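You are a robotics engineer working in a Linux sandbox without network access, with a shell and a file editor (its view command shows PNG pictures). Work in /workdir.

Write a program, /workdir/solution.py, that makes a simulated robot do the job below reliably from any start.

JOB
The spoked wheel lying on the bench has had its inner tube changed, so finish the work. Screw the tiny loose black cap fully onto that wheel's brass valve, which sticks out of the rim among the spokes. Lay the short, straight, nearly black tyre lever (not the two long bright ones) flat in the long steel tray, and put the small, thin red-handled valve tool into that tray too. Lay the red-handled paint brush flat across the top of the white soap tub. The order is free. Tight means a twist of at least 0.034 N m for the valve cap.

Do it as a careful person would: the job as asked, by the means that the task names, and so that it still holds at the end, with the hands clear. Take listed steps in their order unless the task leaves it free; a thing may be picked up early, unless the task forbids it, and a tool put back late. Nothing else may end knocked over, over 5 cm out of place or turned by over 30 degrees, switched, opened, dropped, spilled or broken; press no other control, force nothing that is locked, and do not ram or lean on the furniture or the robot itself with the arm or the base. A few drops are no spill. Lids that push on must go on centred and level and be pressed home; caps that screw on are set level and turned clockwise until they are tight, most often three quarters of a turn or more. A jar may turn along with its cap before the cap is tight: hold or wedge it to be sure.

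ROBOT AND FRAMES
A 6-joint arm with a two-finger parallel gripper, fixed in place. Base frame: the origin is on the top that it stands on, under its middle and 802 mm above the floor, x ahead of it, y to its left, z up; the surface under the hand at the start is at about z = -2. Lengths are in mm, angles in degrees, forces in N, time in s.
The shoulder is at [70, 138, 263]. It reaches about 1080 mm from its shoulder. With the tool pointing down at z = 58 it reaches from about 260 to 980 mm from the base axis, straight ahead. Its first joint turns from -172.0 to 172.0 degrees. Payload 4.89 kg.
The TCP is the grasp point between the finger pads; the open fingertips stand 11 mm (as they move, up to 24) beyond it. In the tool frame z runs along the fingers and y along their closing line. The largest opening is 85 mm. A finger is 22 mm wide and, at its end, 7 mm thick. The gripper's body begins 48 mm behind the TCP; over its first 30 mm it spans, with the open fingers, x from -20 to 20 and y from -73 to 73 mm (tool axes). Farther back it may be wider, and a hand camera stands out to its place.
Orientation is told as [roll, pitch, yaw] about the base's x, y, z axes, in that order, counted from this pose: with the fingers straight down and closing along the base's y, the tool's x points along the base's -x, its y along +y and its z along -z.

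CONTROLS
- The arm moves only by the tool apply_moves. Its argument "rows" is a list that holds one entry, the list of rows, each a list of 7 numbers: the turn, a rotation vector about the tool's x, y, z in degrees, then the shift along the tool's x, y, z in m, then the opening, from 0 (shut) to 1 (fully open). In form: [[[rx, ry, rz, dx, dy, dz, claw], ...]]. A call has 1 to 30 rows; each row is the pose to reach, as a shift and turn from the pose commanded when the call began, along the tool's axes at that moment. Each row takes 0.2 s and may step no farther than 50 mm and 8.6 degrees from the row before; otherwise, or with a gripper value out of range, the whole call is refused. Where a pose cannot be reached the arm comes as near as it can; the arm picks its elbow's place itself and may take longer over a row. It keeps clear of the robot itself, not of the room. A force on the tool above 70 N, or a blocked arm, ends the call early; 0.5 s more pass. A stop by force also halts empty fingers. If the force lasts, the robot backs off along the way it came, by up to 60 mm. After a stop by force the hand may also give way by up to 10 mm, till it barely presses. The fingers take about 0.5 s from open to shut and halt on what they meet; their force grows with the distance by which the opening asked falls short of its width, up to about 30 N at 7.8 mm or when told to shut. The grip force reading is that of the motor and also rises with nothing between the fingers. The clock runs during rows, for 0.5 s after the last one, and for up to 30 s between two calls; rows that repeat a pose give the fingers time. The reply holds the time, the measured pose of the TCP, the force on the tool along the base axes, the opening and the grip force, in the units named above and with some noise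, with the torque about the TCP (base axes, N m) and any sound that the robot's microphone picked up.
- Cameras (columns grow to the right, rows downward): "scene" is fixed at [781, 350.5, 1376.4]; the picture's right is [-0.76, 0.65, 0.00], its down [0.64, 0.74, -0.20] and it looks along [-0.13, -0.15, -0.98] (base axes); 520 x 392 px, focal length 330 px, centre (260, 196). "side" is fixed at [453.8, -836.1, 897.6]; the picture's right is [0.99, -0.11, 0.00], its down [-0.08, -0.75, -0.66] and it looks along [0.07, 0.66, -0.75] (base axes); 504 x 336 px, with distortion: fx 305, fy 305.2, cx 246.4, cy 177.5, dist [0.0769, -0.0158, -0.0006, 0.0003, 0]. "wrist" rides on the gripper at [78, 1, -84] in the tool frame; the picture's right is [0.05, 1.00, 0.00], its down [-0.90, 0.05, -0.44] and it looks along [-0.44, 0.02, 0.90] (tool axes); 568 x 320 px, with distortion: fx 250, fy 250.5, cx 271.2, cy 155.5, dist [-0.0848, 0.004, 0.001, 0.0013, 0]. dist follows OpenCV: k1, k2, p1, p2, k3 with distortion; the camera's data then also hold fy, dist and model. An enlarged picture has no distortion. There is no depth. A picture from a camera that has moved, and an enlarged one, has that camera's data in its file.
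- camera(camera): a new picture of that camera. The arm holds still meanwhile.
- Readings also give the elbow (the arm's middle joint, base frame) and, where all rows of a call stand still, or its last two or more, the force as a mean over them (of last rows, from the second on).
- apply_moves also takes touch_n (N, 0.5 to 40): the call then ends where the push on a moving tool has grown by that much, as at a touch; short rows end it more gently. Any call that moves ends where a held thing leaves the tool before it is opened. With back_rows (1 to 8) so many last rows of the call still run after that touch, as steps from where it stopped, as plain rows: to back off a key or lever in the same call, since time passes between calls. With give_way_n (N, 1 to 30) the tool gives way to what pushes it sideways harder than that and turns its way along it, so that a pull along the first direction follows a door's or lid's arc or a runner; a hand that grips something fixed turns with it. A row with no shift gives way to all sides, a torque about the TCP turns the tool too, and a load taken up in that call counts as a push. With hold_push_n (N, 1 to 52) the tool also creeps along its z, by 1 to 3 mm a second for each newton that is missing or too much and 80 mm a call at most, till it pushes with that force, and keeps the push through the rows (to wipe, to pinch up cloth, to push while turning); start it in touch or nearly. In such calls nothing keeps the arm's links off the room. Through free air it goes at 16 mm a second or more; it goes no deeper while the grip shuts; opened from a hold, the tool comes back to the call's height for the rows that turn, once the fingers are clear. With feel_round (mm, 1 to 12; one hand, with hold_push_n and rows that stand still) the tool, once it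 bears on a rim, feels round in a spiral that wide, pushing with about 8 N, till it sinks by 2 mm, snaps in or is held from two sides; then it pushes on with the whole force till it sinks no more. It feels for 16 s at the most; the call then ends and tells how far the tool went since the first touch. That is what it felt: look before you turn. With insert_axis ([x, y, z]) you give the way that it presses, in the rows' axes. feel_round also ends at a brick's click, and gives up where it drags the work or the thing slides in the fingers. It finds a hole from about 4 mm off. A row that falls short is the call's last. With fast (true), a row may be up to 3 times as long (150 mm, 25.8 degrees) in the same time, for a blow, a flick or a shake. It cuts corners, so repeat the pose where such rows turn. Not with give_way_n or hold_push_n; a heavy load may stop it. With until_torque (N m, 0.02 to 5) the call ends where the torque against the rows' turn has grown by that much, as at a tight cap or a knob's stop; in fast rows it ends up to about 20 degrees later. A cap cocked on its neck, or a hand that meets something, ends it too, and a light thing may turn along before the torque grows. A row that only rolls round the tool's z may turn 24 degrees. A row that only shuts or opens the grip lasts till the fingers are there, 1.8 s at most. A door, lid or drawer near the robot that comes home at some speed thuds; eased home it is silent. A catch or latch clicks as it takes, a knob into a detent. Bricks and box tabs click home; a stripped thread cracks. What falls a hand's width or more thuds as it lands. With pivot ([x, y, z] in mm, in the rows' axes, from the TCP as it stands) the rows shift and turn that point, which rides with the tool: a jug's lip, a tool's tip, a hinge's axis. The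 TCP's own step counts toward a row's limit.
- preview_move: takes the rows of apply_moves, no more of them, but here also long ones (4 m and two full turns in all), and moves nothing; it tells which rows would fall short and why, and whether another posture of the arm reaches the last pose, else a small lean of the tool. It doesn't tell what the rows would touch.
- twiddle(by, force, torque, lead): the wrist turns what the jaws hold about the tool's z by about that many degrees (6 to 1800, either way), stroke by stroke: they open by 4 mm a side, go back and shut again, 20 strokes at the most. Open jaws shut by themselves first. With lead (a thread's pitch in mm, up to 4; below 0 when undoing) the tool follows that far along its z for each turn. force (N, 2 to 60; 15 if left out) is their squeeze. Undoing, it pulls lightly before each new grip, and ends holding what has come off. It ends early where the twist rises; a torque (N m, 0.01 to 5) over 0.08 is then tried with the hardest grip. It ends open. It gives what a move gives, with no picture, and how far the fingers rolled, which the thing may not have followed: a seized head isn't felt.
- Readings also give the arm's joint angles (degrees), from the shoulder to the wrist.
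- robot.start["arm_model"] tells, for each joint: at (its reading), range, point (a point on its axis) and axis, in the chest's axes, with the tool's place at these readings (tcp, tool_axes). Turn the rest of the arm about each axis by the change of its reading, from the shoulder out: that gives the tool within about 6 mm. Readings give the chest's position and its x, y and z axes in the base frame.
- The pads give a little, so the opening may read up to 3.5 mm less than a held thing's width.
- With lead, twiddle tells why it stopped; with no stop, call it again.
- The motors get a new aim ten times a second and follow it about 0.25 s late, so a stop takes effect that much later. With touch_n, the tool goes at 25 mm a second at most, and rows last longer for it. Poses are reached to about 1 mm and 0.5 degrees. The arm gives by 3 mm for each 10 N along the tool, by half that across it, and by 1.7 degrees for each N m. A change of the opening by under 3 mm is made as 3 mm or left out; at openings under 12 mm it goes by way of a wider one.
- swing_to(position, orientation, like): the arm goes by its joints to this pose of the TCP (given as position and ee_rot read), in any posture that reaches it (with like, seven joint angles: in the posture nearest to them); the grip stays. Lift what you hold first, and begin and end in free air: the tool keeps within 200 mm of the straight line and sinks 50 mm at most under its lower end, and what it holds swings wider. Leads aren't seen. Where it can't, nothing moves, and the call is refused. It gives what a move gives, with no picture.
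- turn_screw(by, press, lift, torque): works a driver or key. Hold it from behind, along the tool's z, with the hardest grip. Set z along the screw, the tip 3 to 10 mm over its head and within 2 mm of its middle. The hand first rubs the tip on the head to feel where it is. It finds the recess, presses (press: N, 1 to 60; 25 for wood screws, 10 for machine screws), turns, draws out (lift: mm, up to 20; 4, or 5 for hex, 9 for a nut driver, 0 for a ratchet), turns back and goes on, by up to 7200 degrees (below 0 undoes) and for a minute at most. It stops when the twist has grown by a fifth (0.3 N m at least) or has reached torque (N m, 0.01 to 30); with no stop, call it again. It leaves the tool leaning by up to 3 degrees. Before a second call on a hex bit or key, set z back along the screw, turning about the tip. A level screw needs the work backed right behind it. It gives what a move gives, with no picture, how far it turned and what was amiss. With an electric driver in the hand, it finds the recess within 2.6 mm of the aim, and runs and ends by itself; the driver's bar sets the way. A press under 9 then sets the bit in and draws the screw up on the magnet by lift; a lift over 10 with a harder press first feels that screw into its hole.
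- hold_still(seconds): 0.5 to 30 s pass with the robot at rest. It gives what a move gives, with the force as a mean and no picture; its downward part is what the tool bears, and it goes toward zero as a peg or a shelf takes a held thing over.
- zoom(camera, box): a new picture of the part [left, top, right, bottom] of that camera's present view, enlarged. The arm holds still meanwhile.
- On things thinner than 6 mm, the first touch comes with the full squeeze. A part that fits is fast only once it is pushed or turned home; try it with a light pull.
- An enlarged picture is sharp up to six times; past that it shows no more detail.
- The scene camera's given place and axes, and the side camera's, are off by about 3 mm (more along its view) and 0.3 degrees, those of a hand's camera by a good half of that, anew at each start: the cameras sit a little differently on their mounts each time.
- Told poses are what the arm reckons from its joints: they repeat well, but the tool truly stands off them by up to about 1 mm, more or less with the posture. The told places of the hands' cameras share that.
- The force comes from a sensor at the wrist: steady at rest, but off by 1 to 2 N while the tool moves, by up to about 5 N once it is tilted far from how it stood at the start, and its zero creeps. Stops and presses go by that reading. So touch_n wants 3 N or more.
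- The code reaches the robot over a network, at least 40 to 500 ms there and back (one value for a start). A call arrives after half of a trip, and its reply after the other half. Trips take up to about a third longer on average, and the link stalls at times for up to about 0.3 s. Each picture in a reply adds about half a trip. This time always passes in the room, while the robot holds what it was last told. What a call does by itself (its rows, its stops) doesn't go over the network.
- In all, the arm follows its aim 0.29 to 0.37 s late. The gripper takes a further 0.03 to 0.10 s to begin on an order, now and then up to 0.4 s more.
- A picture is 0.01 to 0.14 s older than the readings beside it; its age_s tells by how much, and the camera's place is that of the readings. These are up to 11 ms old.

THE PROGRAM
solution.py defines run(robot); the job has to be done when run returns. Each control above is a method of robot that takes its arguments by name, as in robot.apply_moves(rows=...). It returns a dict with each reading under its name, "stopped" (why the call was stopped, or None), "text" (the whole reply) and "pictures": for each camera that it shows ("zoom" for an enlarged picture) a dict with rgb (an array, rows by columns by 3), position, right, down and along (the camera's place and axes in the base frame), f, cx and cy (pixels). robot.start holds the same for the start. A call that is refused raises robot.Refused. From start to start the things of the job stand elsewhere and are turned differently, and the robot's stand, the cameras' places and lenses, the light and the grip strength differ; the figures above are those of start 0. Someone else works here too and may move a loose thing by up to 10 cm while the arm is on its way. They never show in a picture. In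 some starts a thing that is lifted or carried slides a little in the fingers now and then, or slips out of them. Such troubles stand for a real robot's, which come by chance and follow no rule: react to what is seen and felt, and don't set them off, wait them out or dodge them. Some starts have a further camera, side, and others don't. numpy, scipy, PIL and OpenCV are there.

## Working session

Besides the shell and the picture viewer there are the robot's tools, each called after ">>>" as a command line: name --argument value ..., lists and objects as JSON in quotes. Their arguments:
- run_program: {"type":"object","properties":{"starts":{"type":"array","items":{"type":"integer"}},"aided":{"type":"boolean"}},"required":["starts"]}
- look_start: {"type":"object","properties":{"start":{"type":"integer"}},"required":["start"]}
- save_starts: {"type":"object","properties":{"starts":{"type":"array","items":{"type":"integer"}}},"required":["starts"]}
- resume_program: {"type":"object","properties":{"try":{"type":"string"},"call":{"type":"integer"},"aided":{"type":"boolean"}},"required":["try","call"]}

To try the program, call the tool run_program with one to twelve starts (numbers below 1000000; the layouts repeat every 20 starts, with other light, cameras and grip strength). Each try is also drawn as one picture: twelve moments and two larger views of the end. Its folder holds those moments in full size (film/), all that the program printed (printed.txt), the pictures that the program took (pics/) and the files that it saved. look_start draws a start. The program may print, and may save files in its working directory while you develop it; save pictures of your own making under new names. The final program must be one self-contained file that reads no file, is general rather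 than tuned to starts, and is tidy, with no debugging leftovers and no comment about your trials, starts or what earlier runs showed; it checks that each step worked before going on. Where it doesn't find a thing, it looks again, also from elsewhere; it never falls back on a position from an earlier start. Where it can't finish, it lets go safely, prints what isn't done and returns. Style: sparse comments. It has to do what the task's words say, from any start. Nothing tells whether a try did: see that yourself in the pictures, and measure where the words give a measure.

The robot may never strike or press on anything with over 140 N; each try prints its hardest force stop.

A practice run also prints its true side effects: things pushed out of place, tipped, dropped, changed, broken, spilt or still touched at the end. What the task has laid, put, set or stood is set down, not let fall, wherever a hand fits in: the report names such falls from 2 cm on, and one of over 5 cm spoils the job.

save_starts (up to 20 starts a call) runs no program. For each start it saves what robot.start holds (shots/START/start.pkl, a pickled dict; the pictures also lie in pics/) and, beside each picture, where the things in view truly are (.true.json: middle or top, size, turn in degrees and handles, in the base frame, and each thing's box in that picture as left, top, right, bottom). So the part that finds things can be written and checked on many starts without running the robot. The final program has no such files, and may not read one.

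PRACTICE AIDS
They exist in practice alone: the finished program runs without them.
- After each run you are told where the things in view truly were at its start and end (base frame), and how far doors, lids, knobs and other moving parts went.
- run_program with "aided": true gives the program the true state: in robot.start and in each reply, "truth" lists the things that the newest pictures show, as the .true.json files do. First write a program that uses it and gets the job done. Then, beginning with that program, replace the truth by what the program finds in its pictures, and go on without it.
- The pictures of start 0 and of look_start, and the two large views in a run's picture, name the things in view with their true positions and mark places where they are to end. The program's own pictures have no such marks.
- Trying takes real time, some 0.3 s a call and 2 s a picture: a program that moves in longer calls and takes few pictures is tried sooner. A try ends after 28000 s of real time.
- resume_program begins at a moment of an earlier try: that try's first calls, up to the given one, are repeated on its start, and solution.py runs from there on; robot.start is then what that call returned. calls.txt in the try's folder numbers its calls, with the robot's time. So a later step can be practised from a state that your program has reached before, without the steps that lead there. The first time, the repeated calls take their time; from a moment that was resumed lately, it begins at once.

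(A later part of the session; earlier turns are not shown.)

```bash
cd /workdir && cat src/f_job.py
```

```text
# ---------------------------------------------------------------- the job

VALVE_RADIUS, VALVE_HEIGHT = 175.0, 111.5
CAP_DEPTH = 5.8
CAP_PITCH = 0.8
CAP_TORQUE = 0.06


def upright(tcp, roll):
    return Posture(np.asarray(tcp, float), -UP).hand(np.float64(roll))


class Job:
    def __init__(self, robot):
        self.robot, self.arm, self.room = robot, Arm(robot), Room()
        self.poses = self.room.poses
        self.scene, self.scene_error = View(robot.start["pictures"]["scene"]), np.zeros(3)
        self.valve = self.taken_from = None
        self.cap_is_on, self.force_unladen = False, 0.0
        self.grips_tried = {shape: [] for shape in HOLDS}

    def travel(self, goal):
        self.arm.move(*self.room.route(self.arm.aim, goal, self.arm.balls()), step=22 if self.arm.held else 32)

    def from_hub(self, points):
        return norm((points - self.poses[WHEEL][:3])[..., :2])

    # Finding things

    def survey(self, swing):
        """Move the arm aside by that angle and take a sharp picture of the whole bench."""
        wheels = self.candidates(WHEEL, self.scene)
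        angle = swing + (bearing(wheels[0][1][:3] - SHOULDER) if wheels else 0)
        self.travel(upright(SHOULDER + 470 * heading(np.clip(angle, -90, 90)) + UP * 120, 0))
        self.scene = self.arm.overview("scene", 3)
        self.scene.eye += self.scene_error

    def on_bare_bench(self, shape, view, pose):
        """Tells a thing from a strip of something wider, unless it lies on the wheel, the tray or the tub."""
        if self.is_at_target(pose, 20):
            return True
        length, width, _ = shape.size
        sides = to_base(pose, [[(u, side * (width / 2 + 6), 4) for u in np.linspace(-0.5, 0.2, 12) * length] for side in (-1, 1)])
        return (~(view.read("wood", sides) < 0.3) | (self.from_hub(sides) < 300)).mean(1).min() > 0.3

    def on_brush_handle(self, view, point):
        if BRUSH not in self.poses:
            return False
        eye, point = to_thing(self.poses[BRUSH], np.array([view.eye, point]))
        return rod_distance(at_height(eye, point, 8), (-105, 0, 8), (5, 0, 8), 13) < 0

    def along_tray_wall(self, view, points):
        if TRAY not in self.poses:
            return False
        eye, points = to_thing(self.poses[TRAY], view.eye), to_thing(self.poses[TRAY], points)
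        along, aside, _ = np.abs(at_height(eye, points, 25)).T
        return ((along < 230) & (abs(aside - 61) < 17)).mean() > 0.5

    def under_wheel(self, view, points):
        level = self.poses[WHEEL][2] + 55
        return ((points[:, 2] < level) & (self.from_hub(at_height(view.eye, points, level)) < 283)).mean() > 0.4

    def is_credible(self, shape, view, pose):
        points = to_base(pose, shape.balls()[:, :3])
        if shape is LEVER and (self.along_tray_wall(view, points) or self.under_wheel(view, points)):
            return False
        if shape is TOOL and self.on_brush_handle(view, to_base(pose, (-18, 0, 6))):
            return False
        return shape not in (LEVER, TOOL) or self.on_bare_bench(shape, view, pose)

    def candidates(self, shape, view):
        """Scores and poses of what may be that thing in a wide picture, the likeliest first."""
        middle = np.array([480, 300, self.room.bench])
        if shape not in HOLDS:
            return shape.search(view, middle, 850)[:2]

        def likely(points):
            in_reach = (abs(norm(points[..., :2]) - 720) < 480) & (abs(bearing(points - SHOULDER) - 20) < 100)
            return in_reach * np.clip(1.2 - self.from_hub(points) / 1000, 0.9 if shape is BRUSH else 0.55, 1)

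        found = (shape.search(view, middle, 850, lambda p: (self.from_hub(p) > 240) * likely(p), 12)
                 + shape.search(view, self.poses[WHEEL][:3] + UP * 106, 300, lambda p: self.from_hub(p) < 270, 5))
        found = [match for match in found if self.is_credible(shape, view, match[1])]
        return sorted(found, key=lambda match: -match[0] * likely(match[1][:3]))[:3]

    def view_of(self, shape, pose, earlier):
        self.travel(plan_view(self.room, self.arm, shape, pose, earlier))
        return self.arm.look()

    def sight(self, shape, view, guess):
        """The pose of a thing near the guess in one picture, or None. Another height has to fit clearly better."""
        to_beat, pose = shape.least_score, None
        found = [shape.fit([view], guess, [4 + shape.size[0] / 50, 3, 0, 2, 0])]
        for height in [guess[2]] + ([self.room.bench + h for h in (0, 35, 70, 105)] if shape in HOLDS else []):
            found += shape.search(view, np.array([*guess[:2], height]), 135, count=5)
            for score, match in sorted(found, key=lambda match: -match[0]):
                if score > to_beat and self.is_credible(shape, view, match):
                    to_beat, pose = score + 0.12, match
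            if to_beat > shape.least_score + 0.27:
                break
        return pose

    def examine(self, shape, guess):
        """Look at a thing from two sides and note its pose; tells whether it was there."""
        views, sightings = [], []
        while len(views) < (5 if sightings else 2):
            views.append(self.view_of(shape, guess, views[-2:]))
            pose = self.sight(shape, views[-1], guess)
            if pose is None:
                continue
            guess = pose
            sightings.append((views[-1], pose))
            if len(sightings) > 1 and self.settle(shape, *zip(*sightings[-2:])):
                return True
        return False

    def settle(self, shape, views, poses, margin=0.0):
        point, miss = crossing([v.eye for v in views], [p[:3] - v.eye for v, p in zip(views, poses)])
        spread = [1.5 + shape.size[0] / 60, 2, 3, 1, 3 * (shape in (LEVER, BRUSH, TOOL))]
        starts = [poses[1]] + ([pose_at(point, poses[1][3])] if miss < 6 and -25 < point[2] < 140 else [])
        score, pose = max((shape.fit(views, start, spread) for start in starts), key=lambda match: match[0])
        if score < shape.least_score + margin:
            return False
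        if self.is_on_bench(pose) or shape not in HOLDS:
            pose = shape.fit(views, pose_at((*pose[:2], self.room.bench), pose[3]), [2, 2, 0, 1, 0])[1]
        self.poses[shape] = pose
        self.room.map_clutter(views, shape)
        return True

    def guesses(self, shape):
        if shape in self.poses:
            yield self.poses.pop(shape) if shape in HOLDS else self.poses[shape]
        for view in self.wide_views():
            yield from (pose for score, pose in self.candidates(shape, view) if score > 0.7 * shape.least_score)

    def wide_views(self):
        """The bench from the scene camera, with the arm out of the way, and then from the wrist."""
        for swing in (-55, 55):
            self.survey(swing)
            yield self.scene
        for swing, radius, roll in ((20, 780, 0), (45, 760, 0), (60, 480, 90), (0, 620, 0)):
            place = SHOULDER + radius * heading(bearing(self.poses[WHEEL][:3] - SHOULDER) + swing)
            with suppress(OutOfReach):
                self.travel(upright(place + UP * 40, roll))
                yield self.arm.corrected(self.arm.overview("wrist", 2))

    def locate(self, shape):
        for guess in self.guesses(shape):
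            with suppress(OutOfReach):
                if self.examine(shape, guess):
                    return
        raise Trouble(f"the {shape.name} was not found")

    def still_there(self, shape):
        """A last look from close by, as far as nothing stands in the line of sight."""
        view, pose = self.arm.look(), self.poses[shape]
        if self.room.distance(np.linspace(view.eye, shape.corners(pose)[1::2], 30), shape).min() < 0:
            return True
        nearby = pose + np.pad(level_grid(np.zeros(3), 4, 0.75).reshape(-1, 3), ((0, 0), (0, 2)))
        return shape.score([view], nearby).max() > 0.7 * shape.least_score

    def look_again(self, target, goal):
        """A look at the tray or the tub on the way to a goal, and a search for it if it has been moved."""
        pose = self.poses[target]
        self.travel(plan_glance(self.room, self.arm, target, goal))
        now = self.sight(target, self.arm.look(), pose)
        if now is None or norm((now - pose)[:2]) > 10 or abs(wrap(now[3] - pose[3], target.period)) > 5:
            self.locate(target)

    def get_bearings(self):
        """A rough map from the scene camera, set right by where the wheel proves to be."""
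        for swing in (-55, 55):
            self.survey(swing)
            for shape in (WHEEL, WRENCH, TRAY, TUB, BRUSH, LEVER, TOOL, CAP):
                matches = self.candidates(shape, self.scene) if shape is WHEEL or WHEEL in self.poses else []
                if shape not in self.poses and matches and matches[0][0] > 0.8 * shape.least_score:
                    self.poses[shape] = matches[0][1]
            if all(shape in self.poses for shape in (WHEEL, TRAY, TUB)):
                break
        if WHEEL not in self.poses:
            raise Trouble("the wheel was not found")
        self.find_valve()
        rough = self.poses[WHEEL]
        self.room.bench = self.valve[2] - VALVE_HEIGHT
        self.touch_bench()
        if self.examine(WHEEL, rough):
            self.scene_error += (self.poses[WHEEL] - rough)[:3]
            for shape in self.poses.keys() - {WHEEL}:
                self.poses[shape][:3] += (self.poses[WHEEL] - rough)[:3]

    def bare_spot(self, near):
        """A place close by on open bench, clear of the tyre and in easy reach."""
        grid = level_grid((*near[:2], self.room.bench), 80, 4)
        taken = ndimage.binary_opening(~(self.scene.read("wood", grid) > 0.2), iterations=2)
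        gap = np.min([4 * ndimage.distance_transform_edt(~taken), self.room.distance(grid + UP * 10),
                      self.from_hub(grid) - 315, Posture(grid + UP * 100, -UP).slack], 0)
        return grid.reshape(-1, 3)[np.argmin(norm(grid - near) + 8 * np.maximum(65 - gap, 0))]

    def touch_bench(self):
        arm, room = self.arm, self.room
        beyond_wheel = self.poses[WHEEL][:3] + 380 * heading(bearing(self.poses[WHEEL][:3]) + 50)
        hand = upright(self.bare_spot(beyond_wheel) + UP * tip_length(13), 0)
        arm.set_opening(13)
        self.travel(hand.back(90))
        if not arm.touches(hand.back(12), 5) and arm.touches(hand.back(-12), 1):
            room.bench = arm.hand.tcp[2] - tip_length(13)
        arm.move(hand.back(90))
        arm.set_opening(WIDEST)

    def find_wheel(self):
        self.locate(WHEEL)
        self.survey(55)
        self.find_valve()

    def find_valve(self):
        """Look all round the inside of the rim, at the brassiest spots first."""
        hub = self.poses[WHEEL][:3]
        grid = level_grid(hub + UP * 100, 140, 1.5)
        yellow = np.nan_to_num(self.scene.read("yellow", grid))
        brass = ndimage.gaussian_filter(yellow - ndimage.grey_opening(yellow, 13), 2.5)
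        ring = abs(self.from_hub(grid) - VALVE_RADIUS) < 22
        angles = bearing(grid[ring] - hub)[np.argsort(-brass[ring])]
        while len(angles):
            point = hub + VALVE_RADIUS * heading(angles[0]) + UP * VALVE_HEIGHT
            with suppress(OutOfReach):
                self.travel(upright(point + UP * 110, 0))
                matches = VALVE.search(self.arm.look(point, 170), point, 45, count=5)
                if matches and matches[0][0] > 0.85 * VALVE.least_score and self.measure_valve(matches[0][1][:3]):
                    return
            angles = angles[np.abs(wrap(angles - angles[0])) > 11]
        raise Trouble("the valve was not found")

    def measure_valve(self, point):
        """Sight the valve's mouth from all round, which also shows how the camera sits on its mount."""
        rays = []
        self.arm.lens_error = np.zeros(6)
        for roll, lean, height in ((-40, 0, 90), (-120, 0, 55), (-40, 20, 55), (40, 0, 55), (120, 20, 55)):
            self.travel(Hand(point, upright(point, roll).axes @ turn([0, lean, 0])).back(height))
            view = self.arm.look(point, 64)
            matches = VALVE.search(view, point, 15, count=3)
            if matches and matches[0][0] > VALVE.least_score:
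                rays.append((view.eye, unit(matches[0][1][:3] - view.eye), self.arm.hand.axes))
                point = crossing(*list(zip(*rays))[:2])[0] if len(rays) > 1 else matches[0][1][:3]
        if len(rays) < 4:
            return False

        def misses(x):
            return np.concatenate([np.cross(x[:3] - eye - axes @ x[3:6], turn(axes @ x[6:]) @ way) / 0.15
                                   for eye, way, axes in rays] + [x[3:6] / 2, x[6:] / 0.2])

        result = least_squares(misses, np.r_[point, np.zeros(6)])
        if np.abs(result.fun).max() > 5:
            return False
        self.valve, self.arm.lens_error = result.x[:3], result.x[3:]
        return True

    # Taking and laying down

    def approach(self, shape):
        """Bring the hand close over a thing; gives the grip, the width to expect and whether the grip is firm."""
        tried = self.grips_tried[shape]
        for _ in range(4):
            self.arm.set_opening(WIDEST)
            self.locate(shape)
            firm_plan = plan_grip(self.room, shape, tried, firm=True)
            plan = firm_plan or plan_grip(self.room, shape, tried, firm=False)
            if plan is None:
                raise Trouble(f"the hand can't get at the {shape.name}")
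            hand = plan[0].on(self.poses[shape])
            self.travel(hand.back(110))
            self.arm.set_opening(plan[1] + PLAY_TO_TAKE)
            self.arm.move(hand.back(55))
            if self.still_there(shape):
                return *plan, firm_plan is not None
            self.arm.move(hand.back(110))
        raise Trouble(f"the {shape.name} could not be made out from close by")

    def grasp(self, shape):
        """Shut the fingers on a thing; tells whether the grip is firm."""
        arm = self.arm
        if arm.held:
            raise Trouble(f"the {arm.held.name} is still in the hand")
        grip, width, firm = self.approach(shape)
        self.grips_tried[shape].append(grip)
        pose, self.force_unladen = self.poses[shape], arm.force[2]
        hand = grip.on(pose)
        if arm.is_blocked(hand.back(10), 4):
            raise Trouble(f"something is in the way of the {shape.name}")
        growth = max(tip_length(width) - tip_length(arm.opening), 0)
        beyond = 0 if shape is CAP else 6 + growth if self.is_on_bench(pose) else 3
        if arm.is_blocked(hand.back(-beyond), 1.2):
            if arm.hand.tcp[2] - hand.tcp[2] > 4:
                raise Trouble(f"the fingers did not get down beside the {shape.name}")
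            arm.move(arm.aim.back(0.5 + growth))
        if shape is CAP:
            seen = CAP.fit([arm.look(pose[:3] + UP * 7, 60)], pose, [1.5, 1.5, 0, 0, 0])[1]
            if norm(seen - pose) < 4:
                arm.move(Hand(np.r_[grip.on(seen).tcp[:2], arm.aim.tcp[2]], hand.axes))
                pose[:] = seen
        arm.set_opening(0)
        if abs(arm.opening - width) > 1.5 + width / 4:
            arm.let_go(PLAY_TO_TAKE)
            raise Trouble(f"the fingers missed the {shape.name}")
        off, across = to_thing(pose, arm.hand.tcp) - grip.tcp, grip.axes[:, 1]
        arm.hold(shape, grip.shifted(off - across * (off @ across)))
        self.taken_from = self.poses.pop(shape)
        return firm

    def is_on_bench(self, pose):
        return pose[2] < self.room.bench + 4 and not self.is_at_target(pose, 0)

    def is_at_target(self, pose, margin):
        return any(s.distance(self.poses[s], np.r_[pose[:2], self.room.bench + 20]) < margin for s in {TRAY, TUB} & self.poses.keys())

    def take(self, shape):
        if not self.grasp(shape) and shape is TOOL and self.is_on_bench(self.taken_from):
            self.draw_clear()
            self.grips_tried[shape].clear()
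            self.grasp(shape)
        self.try_lift(self.arm.aim.back(15))
        self.grips_tried[shape].clear()
        self.arm.move(self.arm.aim.back(65), step=12)

    def try_lift(self, goal):
        """Lift gently, and let go again if something heavier than the thing hangs on."""
        arm, start = self.arm, self.arm.aim
        arm.follow([goal], 4)
        if self.force_unladen - arm.force[2] > 6:
            arm.follow([start], 3)
            shape = arm.held
            self.release(self.taken_from)
            raise Trouble(f"the fingers caught more than the {shape.name}")

    def draw_clear(self):
        """Slide the held thing away from the tyre to open bench, where a firm grip can be had."""
        arm, start = self.arm, self.taken_from
        depth = max(WHEEL.size[0] / 2 + 15 - self.from_hub(arm.held.corners(start)).min(), 0)
        outward = depth * heading(bearing(start[:3] - self.poses[WHEEL][:3]))
        spot = pose_at(self.bare_spot(start[:3] + outward), start[3])
        raised, there = arm.aim.shifted(UP * 5), arm.grip.on(spot)
        self.try_lift(raised)
        arm.move(raised.shifted(outward), there.shifted(UP * 10), step=5)
        self.lower(there)
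        self.release(spot)

    def lower(self, hand):
        """Come down on a pose till something bears the load; gives by how much the hand stays short of it."""
        if not self.arm.is_blocked(hand.shifted(UP * 12), 5):
            self.arm.is_blocked(hand.shifted(UP * -14), 1.2)
        return self.arm.hand.tcp[2] - hand.tcp[2]

    def release(self, pose):
        arm = self.arm
        self.poses[arm.held] = pose
        arm.let_go(PLAY_TO_LET_GO + 1)
        arm.move(arm.aim.shifted(UP * 20), step=4)
        arm.move(arm.aim.shifted(UP * 60))
        arm.set_opening(WIDEST)

    def best_spot(self, shunned):
        arm = self.arm
        spot = plan_laying(self.room, arm.held, arm.grip[None], np.zeros(1), arm.held_width, shunned)[2]
        if spot is None:
            raise Trouble(f"the place for the {arm.held.name} is out of reach with this grip")
        return spot, arm.grip.on(spot)

    def try_spot(self, shunned):
        spot, hand = self.best_spot(shunned)
        self.travel(hand.shifted(UP * 80))
        return spot, self.lower(hand)

    def allow_for_sag(self, spot, short):
        """The brush has tipped in the fingers and met one rim of the tub early; the torque tells which."""
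        arm, pressing = self.arm, self.arm.torque
        arm.move(arm.aim.shifted(UP * 70))
        rim = -50 if (pressing - arm.torque) @ axes_of(spot)[:, 1] > -0.02 else 62
        pads = arm.grip.back(6 - tip_length(arm.held_width)).tcp
        arm.grip = arm.grip.turned(pads, [0, np.clip(np.degrees(short / (pads[0] - rim)), -25, 25), 0])

    def lay(self, shape, target):
        shunned = [self.taken_from]
        for count in range(5):
            self.look_again(target, self.best_spot(shunned)[1].shifted(UP * 80))
            spot, short = self.try_spot(shunned)
            if shape is BRUSH and 5 < short < 45:
                self.allow_for_sag(spot, short)
                spot, short = self.try_spot(shunned)
            if -12 < short < 12 + 2.5 * count:
                return self.release(spot)
            shunned.append(spot)
            self.arm.move(self.arm.aim.shifted(UP * (80 - short)))
        raise Trouble(f"the {shape.name} found no rest at the {target.name}")

    def lies_right(self, shape, target):
        laid, views = self.poses[shape], []
        for _ in range(2):
            views.append(self.view_of(shape, laid, views))
        if not self.settle(shape, views, [laid, laid], 0.3 * (shape is TOOL)):
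            self.locate(shape)
        if target is TRAY:
            self.look_again(TRAY, self.arm.aim)
        pose = self.poses[shape]
        middle, ends = to_thing(self.poses[target], pose[:3]), to_thing(self.poses[target], shape.corners(pose))
        if target is TUB:
            return norm(middle[:2]) < 28 and abs(middle[2] - 35) < 10 and abs(pose[4]) < 9
        return (np.abs(ends) < (216, 66, 55)).all() and (shape is TOOL or abs(pose[4]) < 10)

    def put_away(self, shape, target):
        self.locate(target)
        self.take(shape)
        self.lay(shape, target)
        if not self.lies_right(shape, target):
            raise Trouble(f"the {shape.name} does not lie as it should")

    # The cap

    def on_valve(self):
        """The pose of the tool in which the held cap stands on the valve's mouth."""
        hands = self.arm.grip.on(np.array([pose_at(self.valve, yaw) for yaw in range(0, 360, 10)]))
        return hands[np.argmin(strain(hands))]

    def over_valve(self):
        """Hold the cap over the valve, and make sure by a close look that the valve is under it."""
        for _ in range(3):
            self.travel(self.on_valve().shifted(UP * 35))
            matches = VALVE.search(self.arm.look(self.valve, 64), self.valve, 12, count=3)
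            if matches and matches[0][0] > 0.85 * VALVE.least_score:
                self.valve = matches[0][1][:3]
                return
            self.find_wheel()
        raise Trouble("the valve could not be made out from close by")

    def seat_cap(self):
        """Set the cap on the valve's mouth, feel round till it sinks over it, and start the thread."""
        arm, seat = self.arm, self.on_valve()
        if arm.touches(seat.shifted(UP * 9), 4) or not arm.touches(seat.shifted(UP * -9), 1):
            raise Trouble("the cap missed the valve")
        down = (-UP @ arm.aim.axes).tolist()
        arm.send([arm.aim] * 5, hold_push_n=6, feel_round=4, insert_axis=down)
        off = arm.hand.tcp - seat.tcp
        if not (-9 < off[2] < -1.5 and abs(off @ seat.axes[:, 1]) < 2.5):
            raise Trouble("the cap did not sink over the valve")
        arm.send([arm.aim.turned(self.valve, -UP * angle) for angle in range(8, 65, 8)], hold_push_n=4, insert_axis=down)
        self.cap_is_on = True
        arm.let_go(9)
        arm.move(self.round_cap(), step=3)

    def round_cap(self):
        """The pose of the tool for turning the cap on the valve."""
        return upright(self.valve + UP * (tip_length(CAP.size[1]) - 1.5), roll_of(self.arm.aim))

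    def tighten_cap(self):
        """Turn the cap till it stands the torque a second time; gives the angle turned."""
        turned = 0
        for _ in range(5):
            rolled = self.arm.twist(1080, CAP_TORQUE, CAP_PITCH)
            turned += rolled
            if rolled < 20:
                return turned
        raise Trouble("the cap did not get tight")

    def unscrew_cap(self):
        arm, hand = self.arm, self.round_cap()
        self.travel(hand.back(50))
        arm.set_opening(CAP.size[1] + PLAY_TO_TAKE)
        if arm.touches(hand, 3):
            raise Trouble("the fingers did not get round the cap")
        arm.twist(-1440, 2 * CAP_TORQUE, -CAP_PITCH)
        if arm.opening > CAP.size[1] + 2:
            self.tighten_cap()
            raise Trouble("the cap did not come off again")
        self.cap_is_on, arm.asked = False, 0.0
        arm.hold(CAP, Hand(UP * (tip_length(CAP.size[1]) + 3.5), FINGERS_DOWN))
        arm.move(arm.aim.back(35), step=4)

    def cap_standoff(self):
        """By how much the cap is seen to stand above its home on the valve; None if it is not there."""
        arm, views = self.arm, []
        arm.move(arm.aim.back(40), step=8)
        arm.set_opening(WIDEST)
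        for roll in (-70, 70):
            self.travel(upright(self.valve + UP * 65, roll))
            views.append(arm.look(self.valve, 64))
        home = pose_at(self.valve - UP * CAP_DEPTH)
        score, pose = CAP_ON_VALVE.fit(views, home, [1.5, 1.5, 1.5, 0, 0])
        return pose[2] - home[2] if score > CAP_ON_VALVE.least_score and norm((pose - home)[:2]) < 4 else None

    def fit_cap(self):
        if self.cap_is_on:
            self.unscrew_cap()
        else:
            self.take(CAP)
        self.over_valve()
        self.seat_cap()
        turned = self.tighten_cap()
        standoff = self.cap_standoff()
        if standoff is None:
            self.cap_is_on = False
            raise Trouble("the cap is not on the valve")
        if turned < 450 and standoff > 0.8:
            raise Trouble("the cap jams before it is home")

    # The whole

    def recover(self):
        """Put back what is in the hand, and get clear."""
        arm = self.arm
        if self.room.clearance(arm.hand, arm.balls()) < 30 or arm.hand.tcp[2] < 110:
            arm.follow([arm.aim.back(70)], 8)
        if arm.held:
            hand = arm.grip.on(self.taken_from)
            with suppress(OutOfReach):
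                self.travel(hand.shifted(UP * 70))
            arm.touches(arm.aim.shifted(UP * (self.room.bench - arm.aim.tcp[2])), 2.5)
            self.release(self.taken_from)

    def withdraw(self):
        self.recover()
        self.arm.set_opening(WIDEST)
        self.travel(upright(SHOULDER + 470 * heading(bearing(self.arm.aim.tcp - SHOULDER)) + UP * 120, 0))

    def attempt(self, step, *arguments):
        """Try a step a few times; tells whether it got done."""
        for _ in range(5):
            try:
                step(*arguments)
                return True
            except Trouble as trouble:
                print(f"Trouble: {trouble}.")
                if isinstance(trouble, Slipped):
                    self.poses[trouble.shape] = pose_at((*self.arm.hand.tcp[:2], self.room.bench))
            with suppress(Trouble):
                self.recover()
        return False


def run(robot):
    job = Job(robot)
    steps = {"tyre lever into the tray": (job.put_away, LEVER, TRAY),
             "cap onto the valve": (job.fit_cap,),
             "valve tool into the tray": (job.put_away, TOOL, TRAY),
             "brush across the soap tub": (job.put_away, BRUSH, TUB)}
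    ready = job.attempt(job.get_bearings)
    left = [name for name, step in steps.items() if not (ready and job.attempt(*step))]
    job.attempt(job.withdraw)
    print("Not done: " + "; ".join(left) + "." if left else "All done.")
```

```bash
cd /workdir && cat src/e_room.py; cat p1.py; cat p2.py; cat v19.py; cat dev.py
```

```text
# ---------------------------------------------------------------- obstacles and plans

# The parts in the tray, in its own frame: flat ones as boxes, tall ones as rods.
TRAY_BOXES = [((-186, -49, 0), (-33, 42, 10)), ((-2, 3, 0), (42, 47, 9)), ((77, 15, 0), (103, 41, 15)),
              ((135, 3, 0), (175, 42, 16))]
TRAY_RODS = [((-156, -5, 22), (-126, -25, 22), 14), ((-122, -50, 17), (-10, -9, 17), 6), ((-185, -40, 12), (-125, -54, 12), 13),
             ((10, -37, 15), (45, -33, 15), 11), ((50, -32, 10), (112, -23, 10), 3), ((66, -40, 0), (66, -40, 26), 21),
             ((80, -43, 30), (165, -52, 30), 9), ((160, -30, 0), (160, -30, 14), 17)]
WRENCH_RODS = [((-45, 0, 202), (45, 0, 202), 42), ((50, 0, 202), (125, 0, 202), 28), ((-15, 0, 40), (-15, 0, 200), 32),
               ((-45, 0, 30), (25, 0, 30), 50)]


def tray_distance(local):
    rim = box_distance(local, (-216, -68, 0), (216, 68, 50))
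    hollow = box_distance(local, (-203, -57, 4), (203, 57, 300))
    return np.min([np.maximum(rim, -hollow)] + [box_distance(local, *box) for box in TRAY_BOXES]
                  + [rod_distance(local, *rod) for rod in TRAY_RODS], 0)


def wheel_distance(local):
    section = np.stack([norm(local[..., :2]), local[..., 2]], -1)
    return np.min([norm(section - (248, 70)) - 35, norm(section - (212, 92)) - 11,
                   box_distance(section, (-99, 0), (215, 85)), box_distance(section, (-99, 0), (81, 121)),
                   box_distance(section, (-99, 0), (48, 134))], 0)


class Room:
    """What is known to lie where."""

    def __init__(self):
        self.bench = -5.0
        self.poses = {}
        self.clutter = None

    def distance(self, points, skip=None):
        nearest = np.minimum(box_distance(points, (-120, -235, -20), (165, 130, 100)),
                             rod_distance(points, SHOULDER * (1, 1, 0), SHOULDER, 85))
        for shape, pose in self.poses.items():
            near = norm((points - pose[:3])[..., :2]) < shape.size[0] / 2 + 180
            if shape is skip or not near.any():
                continue
            local = to_thing(pose, points[near])
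            if shape is WRENCH:
                distance = np.min([rod_distance(local, *rod) for rod in WRENCH_RODS], 0)
            elif shape in (TRAY, WHEEL):
                distance = tray_distance(local) if shape is TRAY else wheel_distance(local)
            else:
                distance = shape.distance(pose, points[near])
            nearest[near] = np.minimum(nearest[near], distance)
        return nearest

    def map_clutter(self, views, shape):
        """Mark what is not bare bench around a thing; it counts as 40 mm high."""
        pose = self.poses[shape]
        grid = level_grid((*pose[:2], self.bench + 15), 70, 2.5)
        for view in views:
            view.hide(shape.corners(pose, 3))
        wood = np.array([view.read("wood", grid) for view in views])
        taken = ndimage.binary_opening((wood < 0.3).any(0) & ~(wood >= 0.3).any(0), iterations=2)
        taken &= norm((grid - self.poses[WHEEL][:3])[..., :2]) > 300
        field = 2.5 * (ndimage.distance_transform_edt(~taken) - ndimage.distance_transform_edt(taken))
        self.clutter = (grid[0, 0], field) if taken.any() else None

    def clutter_gap(self, hand, balls):
        if self.clutter is None:
            return np.full(hand.tcp.shape[:-1], 99.0)
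        corner, field = self.clutter
        points = hand.carry(balls[:, :3])
        aside = ndimage.map_coordinates(field, np.moveaxis((points - corner)[..., :2] / 2.5, -1, 0), order=1, cval=99)
        section = np.stack([aside, points[..., 2] - self.bench], -1)
        return (box_distance(section, (-999, -99), (0, 40)) - balls[:, 3]).min(-1)

    def clearance(self, hand, balls, skip=None):
        """The least gap from the hand and the forearm to known things."""
        return np.minimum((self.distance(hand.carry(balls[:, :3]), skip) - balls[:, 3]).min(-1),
                          self.distance(posture_of(hand).forearm(), skip).min(-1) - 60)

    def headroom(self, hand, balls, skip=None):
        """The hand's height over the bench near known things, and elsewhere over whatever may stand there."""
        points = hand.carry(balls[:, :3])
        unknown = np.ones(points.shape[:-1], bool)
        for shape in self.poses.keys() - {skip, WRENCH}:
            unknown &= norm((points - self.poses[shape][:3])[..., :2]) > shape.size[0] / 2 + 110
        return (points[..., 2] - balls[:, 3] - 115 * unknown).min(-1) - self.bench

    def route(self, start, goal, balls):
        """Poses that lead from start to goal, as low and as directly as is safe."""
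        ends = [[bearing(h.tcp - SHOULDER), norm((h.tcp - SHOULDER)[:2]), h.tcp[2], roll_of(h), *h.axes[:, 2]]
                for h in (start, goal)]
        blend = np.linspace(*ends, 25)[:, None, None, None]
        direct = SHOULDER * (1, 1, 0) + heading(blend[..., 0]) * blend[..., 1:2] + UP * blend[..., 2:3]
        tightest = min(8, *(self.clearance(h, balls) - 2 for h in (start, goal)))
        least_slack = min(2, *(posture_of(h).slack - 2 for h in (start, goal)))
        for wide in (0, 3):
            aside = np.arange(-wide, wide + 1) * 35.0
            tcp = direct + np.stack(np.meshgrid(aside, aside, np.arange(-4, 13) * 20.0, indexing="ij"), -1)
            posture = Posture(tcp, np.broadcast_to(unit(blend[..., 4:]), tcp.shape))
            hands = posture.hand(blend[..., 3])
            gap = self.clearance(hands, balls)
            risk = (np.maximum(30 - gap, 0) ** 2 + np.maximum(95 - self.headroom(hands, balls), 0) ** 2 / 4
                    + np.maximum(10 - posture.slack, 0) ** 2)
            toll = np.where((gap > tightest) & (posture.slack > least_slack), risk + np.abs(tcp[..., 2]) / 12, np.inf)
            cells = cheapest_way(toll, (0, wide, wide, 4), (24, wide, wide, 4))
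            if cells and (wide or max(risk[cell] for cell in cells) < 150 + max(risk[cells[0]], risk[cells[-1]])):
                return [hands[cell] for cell in cells[1:]]
        raise OutOfReach("there is no clear way for the arm")


def cheapest_way(toll, start, goal):
    """The chain of neighbouring cells from start to goal with the least toll, or None."""
    steps = np.array(list(itertools.product((1, 0), *[(-1, 0, 1) if n > 1 else (0,) for n in toll.shape[1:]])))
    cells = np.argwhere(np.isfinite(toll))
    number = np.full(np.add(toll.shape, 1), -1)
    number[tuple(cells.T)] = np.arange(len(cells))
    onward = number[tuple((cells[:, None] + steps).T)].T
    source, step = np.nonzero(onward >= 0)
    graph = sparse.csr_matrix((toll[tuple(cells[source].T)] + 10 * norm(steps)[step], (source, onward[source, step])))
    total, before = sparse.csgraph.dijkstra(graph, indices=number[start], return_predecessors=True)
    if np.isinf(total[number[goal]]):
        return None
    chain = [number[goal]]
    while chain[-1] != number[start]:
        chain.append(before[chain[-1]])
    return [tuple(cell) for cell in cells[chain[::-1]]]


def cheapest(cost, further_cost):
    """The index with the least total of a ready cost and a dearer one, which is worked out only as needed."""
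    order = np.argsort(cost)[:np.isfinite(cost).sum()]
    best, least = None, np.inf
    for first in range(0, min(len(order), 6000), 200):
        batch = order[first:first + 200]
        if cost[batch[0]] >= least:
            break
        total = cost[batch] + further_cost(batch)
        if total.min() < least:
            best, least = batch[total.argmin()], total.min()
    return best


def squeeze(gap, wanted, least):
    """A cost for having less room than wanted."""
    return np.where(gap > least, 3 * (np.maximum(wanted - gap, 0) / wanted) ** 2, np.inf)


# Where a thing may be gripped: place along it, its width there, and a cost.
HOLDS = {CAP: [(0, 12.5, 0)],
         LEVER: [(0, 13, 0), (-22, 13, 0.3), (22, 13, 0.3), (-40, 13, 2), (40, 13, 2)],
         TOOL: [(-12, 13, 0), (-2, 13, 0.8), (-24, 13, 0.5), (-36, 13, 2), (34, 3, 3)],
         BRUSH: [(28, 50, 0), (-34, 23, 1.5)]}
PLAY_TO_TAKE, PLAY_TO_LET_GO = 12.0, 7.0


def grips_on(shape, place, width, tips):
    """Poses of the tool in the thing's frame, with the fingertips just above its underside, and their costs."""
    spins, pitches = (range(0, 360, 15), range(-15, 16, 5)) if shape is CAP else ((0, 180), np.arange(-45, 46, 7.5))
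    angles = np.array(list(itertools.product(pitches, tips, spins)), float)
    axes = Rotation.from_euler("yxz", angles, degrees=True).as_matrix() @ FINGERS_DOWN
    lowest = 11 * np.abs(axes[:, 2, 0]) + ((width + PLAY_TO_TAKE) / 2 + 7) * np.abs(axes[:, 2, 1])
    if shape is CAP:
        return Hand(UP * 7.5 - axes[:, :, 2] * (tip_length(width) - 3.3), axes), (angles[:, 0] / 7) ** 2
    tcp = np.c_[place + 11 * axes[:, 0, 2], 0 * lowest, 1 + lowest] - axes[:, :, 2] * tip_length(width)
    return Hand(tcp, axes), (angles[:, 0] / 25) ** 2 + (angles[:, 1] / 8) ** 2


def spots_for(room, shape):
    """Poses in which a thing may end, and their costs."""
    if shape is BRUSH:
        target, balls = room.poses[TUB], shape.balls(12)
        local = np.array([(*(UP * 35 - 6 * heading(yaw)), yaw) for yaw in range(0, 360, 15)])
        cost = np.abs(wrap(local[:, 3], 90)) / 25
    elif shape is LEVER:
        target, balls = room.poses[TRAY], shape.balls(3)
        local = np.array([(u, v, 10 if u < -55 else 16, yaw)
                          for u in range(-62, 63, 31) for v in (20, 24, 28) for yaw in (0, 180)], float)
        cost = local[:, 2] / 4 + np.abs(local[:, 1] - 24) / 8
    else:
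        target, balls = room.poses[TRAY], shape.balls()
        balls[balls[:, 0] > 12, 3] = 2
        gaps = [(u, v, 10) for u in (-82, -74, -66) for v in (-8, -5, -2)] + [(u, v, 4) for u in (108, 116) for v in (-8, -4)]
        local = np.array([(*(gap + 16 * heading(yaw + end)), yaw + end)
                          for gap in gaps + [(22, 0, 14)] for yaw in (-10, 0, 10, 20) for end in (0, 180)])
        cost = np.abs(wrap(local[:, 3], 180)) / 25 + 4 * (local[:, 2] > 12)
    spots = np.c_[to_base(target, local[:, :3]), target[3] + local[:, 3], 0 * cost]
    gap = np.min([room.distance(Hand(spots[:, :3] + UP * z, axes_of(spots)).carry(balls[:, :3]), shape) - balls[:, 3]
                  for z in (3, 13)], (0, 2))
    return spots, cost + np.maximum(3 - gap, 0) / 2


def plan_laying(room, shape, grips, grip_cost, width, shunned=()):
    """The best pair of a grip and a spot: its cost, the grip's index and the spot."""
    spots, spot_cost = spots_for(room, shape)
    for spot in shunned:
        spot_cost = spot_cost + 6 * np.exp(-norm(to_thing(spot, spots[:, :3]) / (40, 6, 99)) ** 2)
    which, where = (index.ravel() for index in np.indices((len(grip_cost), len(spots))))
    hands, balls = grips[which].on(spots[where]), hand_balls(width + PLAY_TO_LET_GO)
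    cost = grip_cost[which] + spot_cost[where] + np.maximum(strain(hands), strain(hands.shifted(UP * 100)))

    def crowding(batch):
        tips = np.min([room.clearance(hands[batch].shifted(UP * z), balls[:8], shape) for z in (3, 13)], 0)
        rest = np.min([room.clearance(hands[batch].shifted(UP * z), balls[8:], shape) for z in (3, 40, 90)], 0)
        return np.maximum(3 - tips, 0) / 2 + squeeze(rest, 10, -4)

    best = cheapest(cost, crowding)
    return (np.inf, None, None) if best is None else (cost[best] + crowding(best), which[best], spots[where[best]])


def plan_grip(room, shape, failed, firm):
    """A grip and the width to expect, or None. A firm grip also suits the place where the thing is to go."""
    plans = []
    for place, width, hold_cost in HOLDS[shape]:
        grips, cost = grips_on(shape, place, width, [0] if firm else (0, -7, 7, -13, 13))
        hands, balls = grips.on(room.poses[shape]), hand_balls(width + PLAY_TO_TAKE)
        gap = np.min([room.clearance(hands.back(d), balls, shape) for d in (0, 15, 30, 60, 100)], 0)
        cost = (cost + hold_cost + np.maximum(strain(hands), strain(hands.back(110))) + squeeze(gap, 8, 1 if firm else -8)
                + squeeze(room.clearance(hands, jaw_balls(width + PLAY_TO_TAKE), shape), 1, -2)
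                + np.minimum(squeeze(room.clutter_gap(hands, balls), 8, -99), 12))
        for grip in failed:
            cost += 2.5 * np.exp(-(norm(grips.tcp - grip.tcp) / 20) ** 2 - 10 * (1 - np.abs(grips.axes[:, :, 1] @ grip.axes[:, 1])))
        if firm and shape is not CAP:
            total, which, _ = plan_laying(room, shape, grips, cost, width)
        else:
            total, which = cost.min(), cost.argmin()
        if np.isfinite(total) and (width > 6 or not firm):
            plans.append((total, grips[which], width))
    return min(plans, key=lambda plan: plan[0])[1:] if plans else None


def best_view(room, arm, shape, pose, hands, cost, may_miss=0.0):
    """Of the poses of the tool, a cheap one from which the wrist camera sees a thing well."""
    middle, balls = pose[:3] + UP * shape.size[2] / 2, arm.balls()
    toward = unit(hands.carry(arm.lens.eye[None])[:, 0] - middle)
    arm.hide_hand(arm.lens, Hand(np.zeros(3), np.eye(3)))
    marks = to_base(pose, np.array([(u, v, 0.7) for u in np.linspace(-0.5, 0.5, 5) for v in (-0.5, 0, 0.5)])
                    * np.add(shape.size, (40, 40, 0)))
    at = np.moveaxis(arm.lens.pixels(hands.local(marks))[..., ::-1], -1, 0)
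    unseen = ndimage.map_coordinates(arm.lens.hidden, at, order=0, cval=1).mean(-1)

    def hindrance(batch):
        rays = middle + toward[batch, None] * np.arange(40, 220, 15.0)[:, None]
        free = (room.clearance(hands[batch], balls) > 25) & (room.headroom(hands[batch], balls, None if arm.held else shape) > 70)
        return np.where(free, np.maximum(15 - room.distance(rays, shape).min(-1), 0) / 5, np.inf)

    best = cheapest(cost + 10 * np.maximum(unseen - may_miss, 0) + 6 * (1 - toward[:, 2]) + strain(hands) / 2, hindrance)
    if best is None:
        raise OutOfReach(f"the {shape.name} is out of the wrist camera's range")
    return hands[best]


def plan_view(room, arm, shape, pose, earlier=()):
    """Where to look at a thing from, on another side than earlier."""
    middle = pose[:3] + UP * shape.size[2] / 2
    rolls, leans, downs, asides, fars = np.array(list(itertools.product(
        range(-150, 151, 25), (0, 15, 30, 45), (2, 14, 26), (-32, -16, 0, 16, 32), (1, 1.3, 1.7))), float).T
    along = heading(bearing(middle - SHOULDER)) * np.sin(np.radians(leans))[:, None] - UP * np.cos(np.radians(leans))[:, None]
    sight = unit(np.c_[-np.tan(np.radians(downs)), np.tan(np.radians(asides)), np.ones_like(downs)])
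    target = arm.lens.eye + sight * fars[:, None] * np.clip(170 + 0.3 * shape.size[0], 200, 330)
    hands = Hand(np.broadcast_to(middle, along.shape), None)
    for _ in range(3):
        axes = Posture(hands.tcp, along).hand(rolls).axes
        hands = Hand(middle - (axes @ target[..., None])[..., 0], axes)
    toward = unit(hands.carry(arm.lens.eye[None])[:, 0] - middle)
    cost = 3 * fars + leans / 40 + np.abs(rolls - roll_of(arm.aim)) / 120
    for view in earlier:
        apart = (toward - unit(view.eye - middle)) @ axes_of(pose) * (0.6 if shape.period else 1, 1, 1)
        cost += 8 * np.maximum(0.5 - norm(apart), 0)
    return best_view(room, arm, shape, pose, hands, cost)


def plan_glance(room, arm, shape, goal):
    """Where to look at a thing from, on the way to a goal."""
    offsets = np.concatenate([level_grid(UP * z, 7, 25).reshape(-1, 3) for z in (0, 30, 60, 100, 150)])
    hands = Hand(goal.tcp + offsets, np.broadcast_to(goal.axes, (len(offsets), 3, 3)))
    cost = (norm(offsets) + norm(hands.tcp - arm.aim.tcp) + offsets[:, 2]) / 80
    return best_view(room, arm, shape, room.poses[shape], hands, cost, may_miss=0.5 if shape is TRAY else 0.25)
from t0 import *
import json,time,sys
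R=runs()
def layout(k):
    th={}
    for f in glob.glob(f'shots/{k}/pics/*.true.json'):
        for t in json.load(open(f))['things']: th[t['name']]=t
    zb=th['long steel tray']['foot_top_z'][0]
    for d in glob.glob('truth/%d.json'%k): th=json.load(open(d)); zb=th['long steel tray']['foot_top_z'][0]
    if '007_start%d'%(k+20) in R: th=R['007_start%d'%(k+20)][0][2]; zb=th['long steel tray']['foot_top_z'][0]; th={**R['007_start%d'%(k+20)][-1][2],**th}
    room=Room(); room.bench=zb
    for sh in (WHEEL,CAP,LEVER,TOOL,BRUSH,TUB,TRAY,WRENCH):
        if NAMES[sh.name] in th:
            p=tpose(th,sh)
            if sh is LEVER: p[4]=-3.5
            else: p[2]=zb
            room.poses[sh]=p
    return room
if __name__=='__main__':
  for k in range(int(sys.argv[1]),20,2):
    room=layout(k); o='%2d '%k
    for sh in (LEVER,CAP,TOOL,BRUSH):
        if sh not in room.poses or (sh is BRUSH and TUB not in room.poses): continue
        t0=time.time()
        pl=plan_grip(room,sh,[],True)
        if not pl: o+='| LOOSE'; pl=plan_grip(room,sh,[],False)
        if not pl: o+='| FAIL '+sh.name; continue
        g,w=pl
        h=g.on(room.poses[sh]); z=g.axes[:,2]
        o+='| %s u%.0f p%.0f r%.0f q%.0f c%.0f s%.0f'%(sh.name[-4:],(g.tcp+z*23)[0],np.degrees(np.arcsin(z[0])),np.degrees(np.arcsin(z[1])),roll_of(h),min(99,room.clearance(h,hand_balls(w+17),sh)),min(99,posture_of(h).slack))
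        if sh is CAP: del room.poses[sh]; continue
        c,_,spot=plan_laying(room,sh,g[None],np.zeros(1),w)
        if spot is None: continue
        h=g.on(spot); d=room.poses[TUB if sh is BRUSH else TRAY]
        o+=' >%s y%.0f q%.0f c%.0f s%.0f '%(to_thing(d,spot[:3]).round().astype(int).tolist() if sh is not BRUSH else '',wrap(spot[3]-d[3]),roll_of(h),room.clearance(h,hand_balls(w+7)[8:],sh),min(99,posture_of(h).slack))
        room.poses[sh]=spot
    print(o,'%.1fs'%(time.time()-t0))
from p1 import *
class Rob:
    def __init__(s,k): s.start=pickle.load(open(f'shots/{k}/start.pkl','rb'))
def things(k):
    th={}
    for f in glob.glob(f'shots/{k}/pics/*.true.json'):
        for t in json.load(open(f))['things']:
            if 'size' in t and 'centre' in t and 'foot_top_z' in t and any(w in t['name'] for w in ('charger','battery','inflator','oil','board','sponge')): th[t['name']+str(t['centre'])]=t
    return list(th.values())
for k in range(int(sys.argv[1]),20,2):
    room=layout(k); arm=Arm(Rob(k)); o='%2d'%k; TH=things(k); worst=[999,'']; t0=time.time(); n=0
    def go(h,tag):
        global o,n
        n+=1
        try: p=room.route(arm.aim,h,arm.balls())
        except Trouble as e: o+=' NOWAY:'+tag; arm.aim=arm.hand=h; return
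        p=[arm.aim]+p; q=[a.between(b,s) for a,b in zip(p,p[1:]) for s in (.5,1)]; H=Hand(np.array([x.tcp for x in q]),np.array([x.axes for x in q])); b=arm.balls()
        c=room.clearance(H,b); 
        if c.min()<min(15,c[0]-3,c[-1]-3): o+=' tight:%s%.0f'%(tag,c.min())
        P=H.carry(b[:,:3])
        for t in TH:
            d=(box_distance(to_thing(pose_at(t['centre'],t['yaw']),P),-np.array(t['size'])/2,np.array(t['size'])/2)-b[:,3]).min()
            if d<worst[0]: worst[:]=d,t['name']+' '+tag
        if arm.held and tag[0] in 'LV': o+=' %s z%.0f'%(tag,H.tcp[:,2].max())
        arm.aim=arm.hand=h
    def exam(sh,tag):
        global o
        views=[]
        for i in range(2):
            try: h=plan_view(room,arm,sh,room.poses[sh],views)
            except Trouble: o+=' NOVIEW:'+sh.name; return
            go(h,tag+sh.name[-4:]); v=type('V',(),{})(); v.eye=h.carry(arm.lens.eye[None])[0]; views.append(v)
    for sh,tg in ((LEVER,TRAY),(CAP,None),(TOOL,TRAY),(BRUSH,TUB)):
        if sh not in room.poses or (tg and tg not in room.poses): continue
        arm.opening=arm.asked=85; exam(sh,'v'); g,w=plan_grip(room,sh,[],True) or plan_grip(room,sh,[],False); h=g.on(room.poses[sh]); go(h.back(110),'g'+sh.name[-4:])
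        arm.aim=arm.hand=h.back(80); arm.opening=arm.asked=w; del room.poses[sh]
        if not tg: continue
        arm.held,arm.grip=sh,g; spot=plan_laying(room,sh,g[None],np.zeros(1),w)[2]
        if spot is None: arm.held=None; continue
        G=g.on(spot).shifted(UP*80); h=plan_glance(room,arm,tg,G); o+=' %s'%((h.tcp-G.tcp).round().astype(int)); go(h,'V'); go(g.on(spot).shifted(UP*80),'L'+sh.name[-4:]); arm.held=None; room.poses[sh]=spot
        if sh is TOOL: o+=' %s'%to_thing(room.poses[TRAY],spot[:3]).round()
        arm.opening=arm.asked=85; exam(sh,'c')
    print(o,'| near %.0f %s'%tuple(worst),'%.2fs/route'%((time.time()-t0)/n))
from t0 import *
S={s.name:s for s in (WHEEL,CAP,LEVER,TOOL,BRUSH,TUB,TRAY,WRENCH)}
e=[l for l in load('runs/021_start63') if 'still_there' in l['stack']][0]; room=Room(); room.poses.update({S[k]:p for k,p in e['poses'].items()}); print(room.poses[WRENCH])
for t,r in (([902.3,503.6,24.9],[0,22.5,-175]),([906,504,15],[0,22.5,-175]),([906.6,502.7,15.6],[.2,26,-174.7]),([906.6,502.7,15.6],[.2,30,-174.7])):
    P=posture_of(Hand(np.array(t,float),Rotation.from_euler('xyz',r,degrees=True).as_matrix()@FINGERS_DOWN)); el=P.elbow()
    pts=np.array([SHOULDER+s*(el-SHOULDER)+P.side*y for s,y in ((1,70),(1,140),(.8,140),(.6,140))])
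    print(P.slack,pts[1],room.distance(pts)-60)


# ---- development logging
import pickle, time, traceback
np.set_printoptions(precision=1, suppress=True, linewidth=200)
_run = run
def run(robot):
    LOG = open('log.txt', 'w'); N = [0, 0]; JOB = []
    def log(*a): print(*a, file=LOG, flush=True)
    def show(x):
        if isinstance(x, Shape): return x.name
        if isinstance(x, Hand): return 'H%s z%s' % (x.tcp, (x.axes[..., 2] * 100).round().astype(int))
        if isinstance(x, (tuple, list)): return '(' + ', '.join(show(y) for y in x[:4]) + ')'
        if isinstance(x, (float, np.floating)): return '%.2f' % x
        if isinstance(x, (View, Room, Arm, Job)): return '.'
        return str(x)
    call = Arm.call
    def call2(self, control, **k):
        r = call(self, control, **k); N[0] += 1
        if control in ('camera', 'zoom'):
            p = list(r['pictures'].values())[0]
            pickle.dump(dict(n=N[0], cam=k['camera'], pic=p, hand=(self.hand.tcp, self.hand.axes), opening=self.opening, err=self.lens_error,
                             held=self.held and self.held.name, grip=self.grip and (self.grip.tcp, self.grip.axes), stack=[f.name for f in traceback.extract_stack() if f.name != 'g'][-6:-1],
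                             poses={s.name: q.copy() for s, q in JOB[0].poses.items()}, valve=JOB[0].valve, bench=JOB[0].room.bench, truth=r.get('truth')), open('log.pkl', 'ab'))
            if k['camera'] != 'scene': log('    #%d pic %d' % (N[0], N[1]))
            N[1] += 1
        else:
            o = {a: b for a, b in k.items() if a != 'rows'}
            log('    #%d' % N[0], control[:7], len(k['rows'][0]) if 'rows' in k else '', o or '', r['position'], r['ee_rot'], 'F', r['wrist_force'], 'T', r['wrist_torque'], 'o', r['opening'], 'STOP ' + r['stopped'].replace('the force on the tool changed by as much as was asked', 'touch').split('; the commanded')[0][11:] if r['stopped'] else '',
                r['text'].replace('\n', '|') if control == 'twiddle' or 'feel_round' in k else '')
        return r
    Arm.call = call2
    def wrapped(f, name, before):
        def g(*a, **k):
            if before: log('>>', name, show(a[1:]))
            try: r = f(*a, **k)
            except Trouble as e: log('!!', name, e); raise
            if not before: log(' ', name, show(a[1:3]) if name != 'fit' else a[0].name + str(len(a[1])), '->', show(r))
            return r
        return g
    init = Job.__init__
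    def init2(self, r): JOB.append(self); init(self, r)
    Job.__init__ = init2
    for n, f in list(vars(Job).items()):
        if callable(f) and n not in ('__init__', 'travel', 'from_hub', 'guesses', 'attempt', 'is_on_bench', 'wide_views', 'on_valve', 'round_cap', 'best_spot', 'matches', 'on_bare_bench', 'is_at_target', 'try_lift', 'is_credible', 'view_of', 'on_brush_handle', 'along_tray_wall', 'under_wheel', 'try_spot'):
            setattr(Job, n, wrapped(f, n, n in ('take', 'lay', 'put_away', 'fit_cap', 'recover', 'locate', 'survey', 'get_bearings')))
    fit = Shape.fit; fit2 = wrapped(fit, 'fit', False)
    Shape.fit = lambda *a: (fit if traceback.extract_stack(limit=2)[0].name in ('search', '<listcomp>') or a[0] not in (TRAY, TUB) and len(a[1]) == 1 else fit2)(*a)
    globals()['plan_grip'] = wrapped(plan_grip, 'plan_grip', False)
    t0 = time.process_time()
    _run(robot)
    log('END cpu', round(time.process_time() - t0), 'calls', N, 'valve', JOB[0].valve, 'bench', JOB[0].room.bench, JOB[0].arm.lens_error)
```

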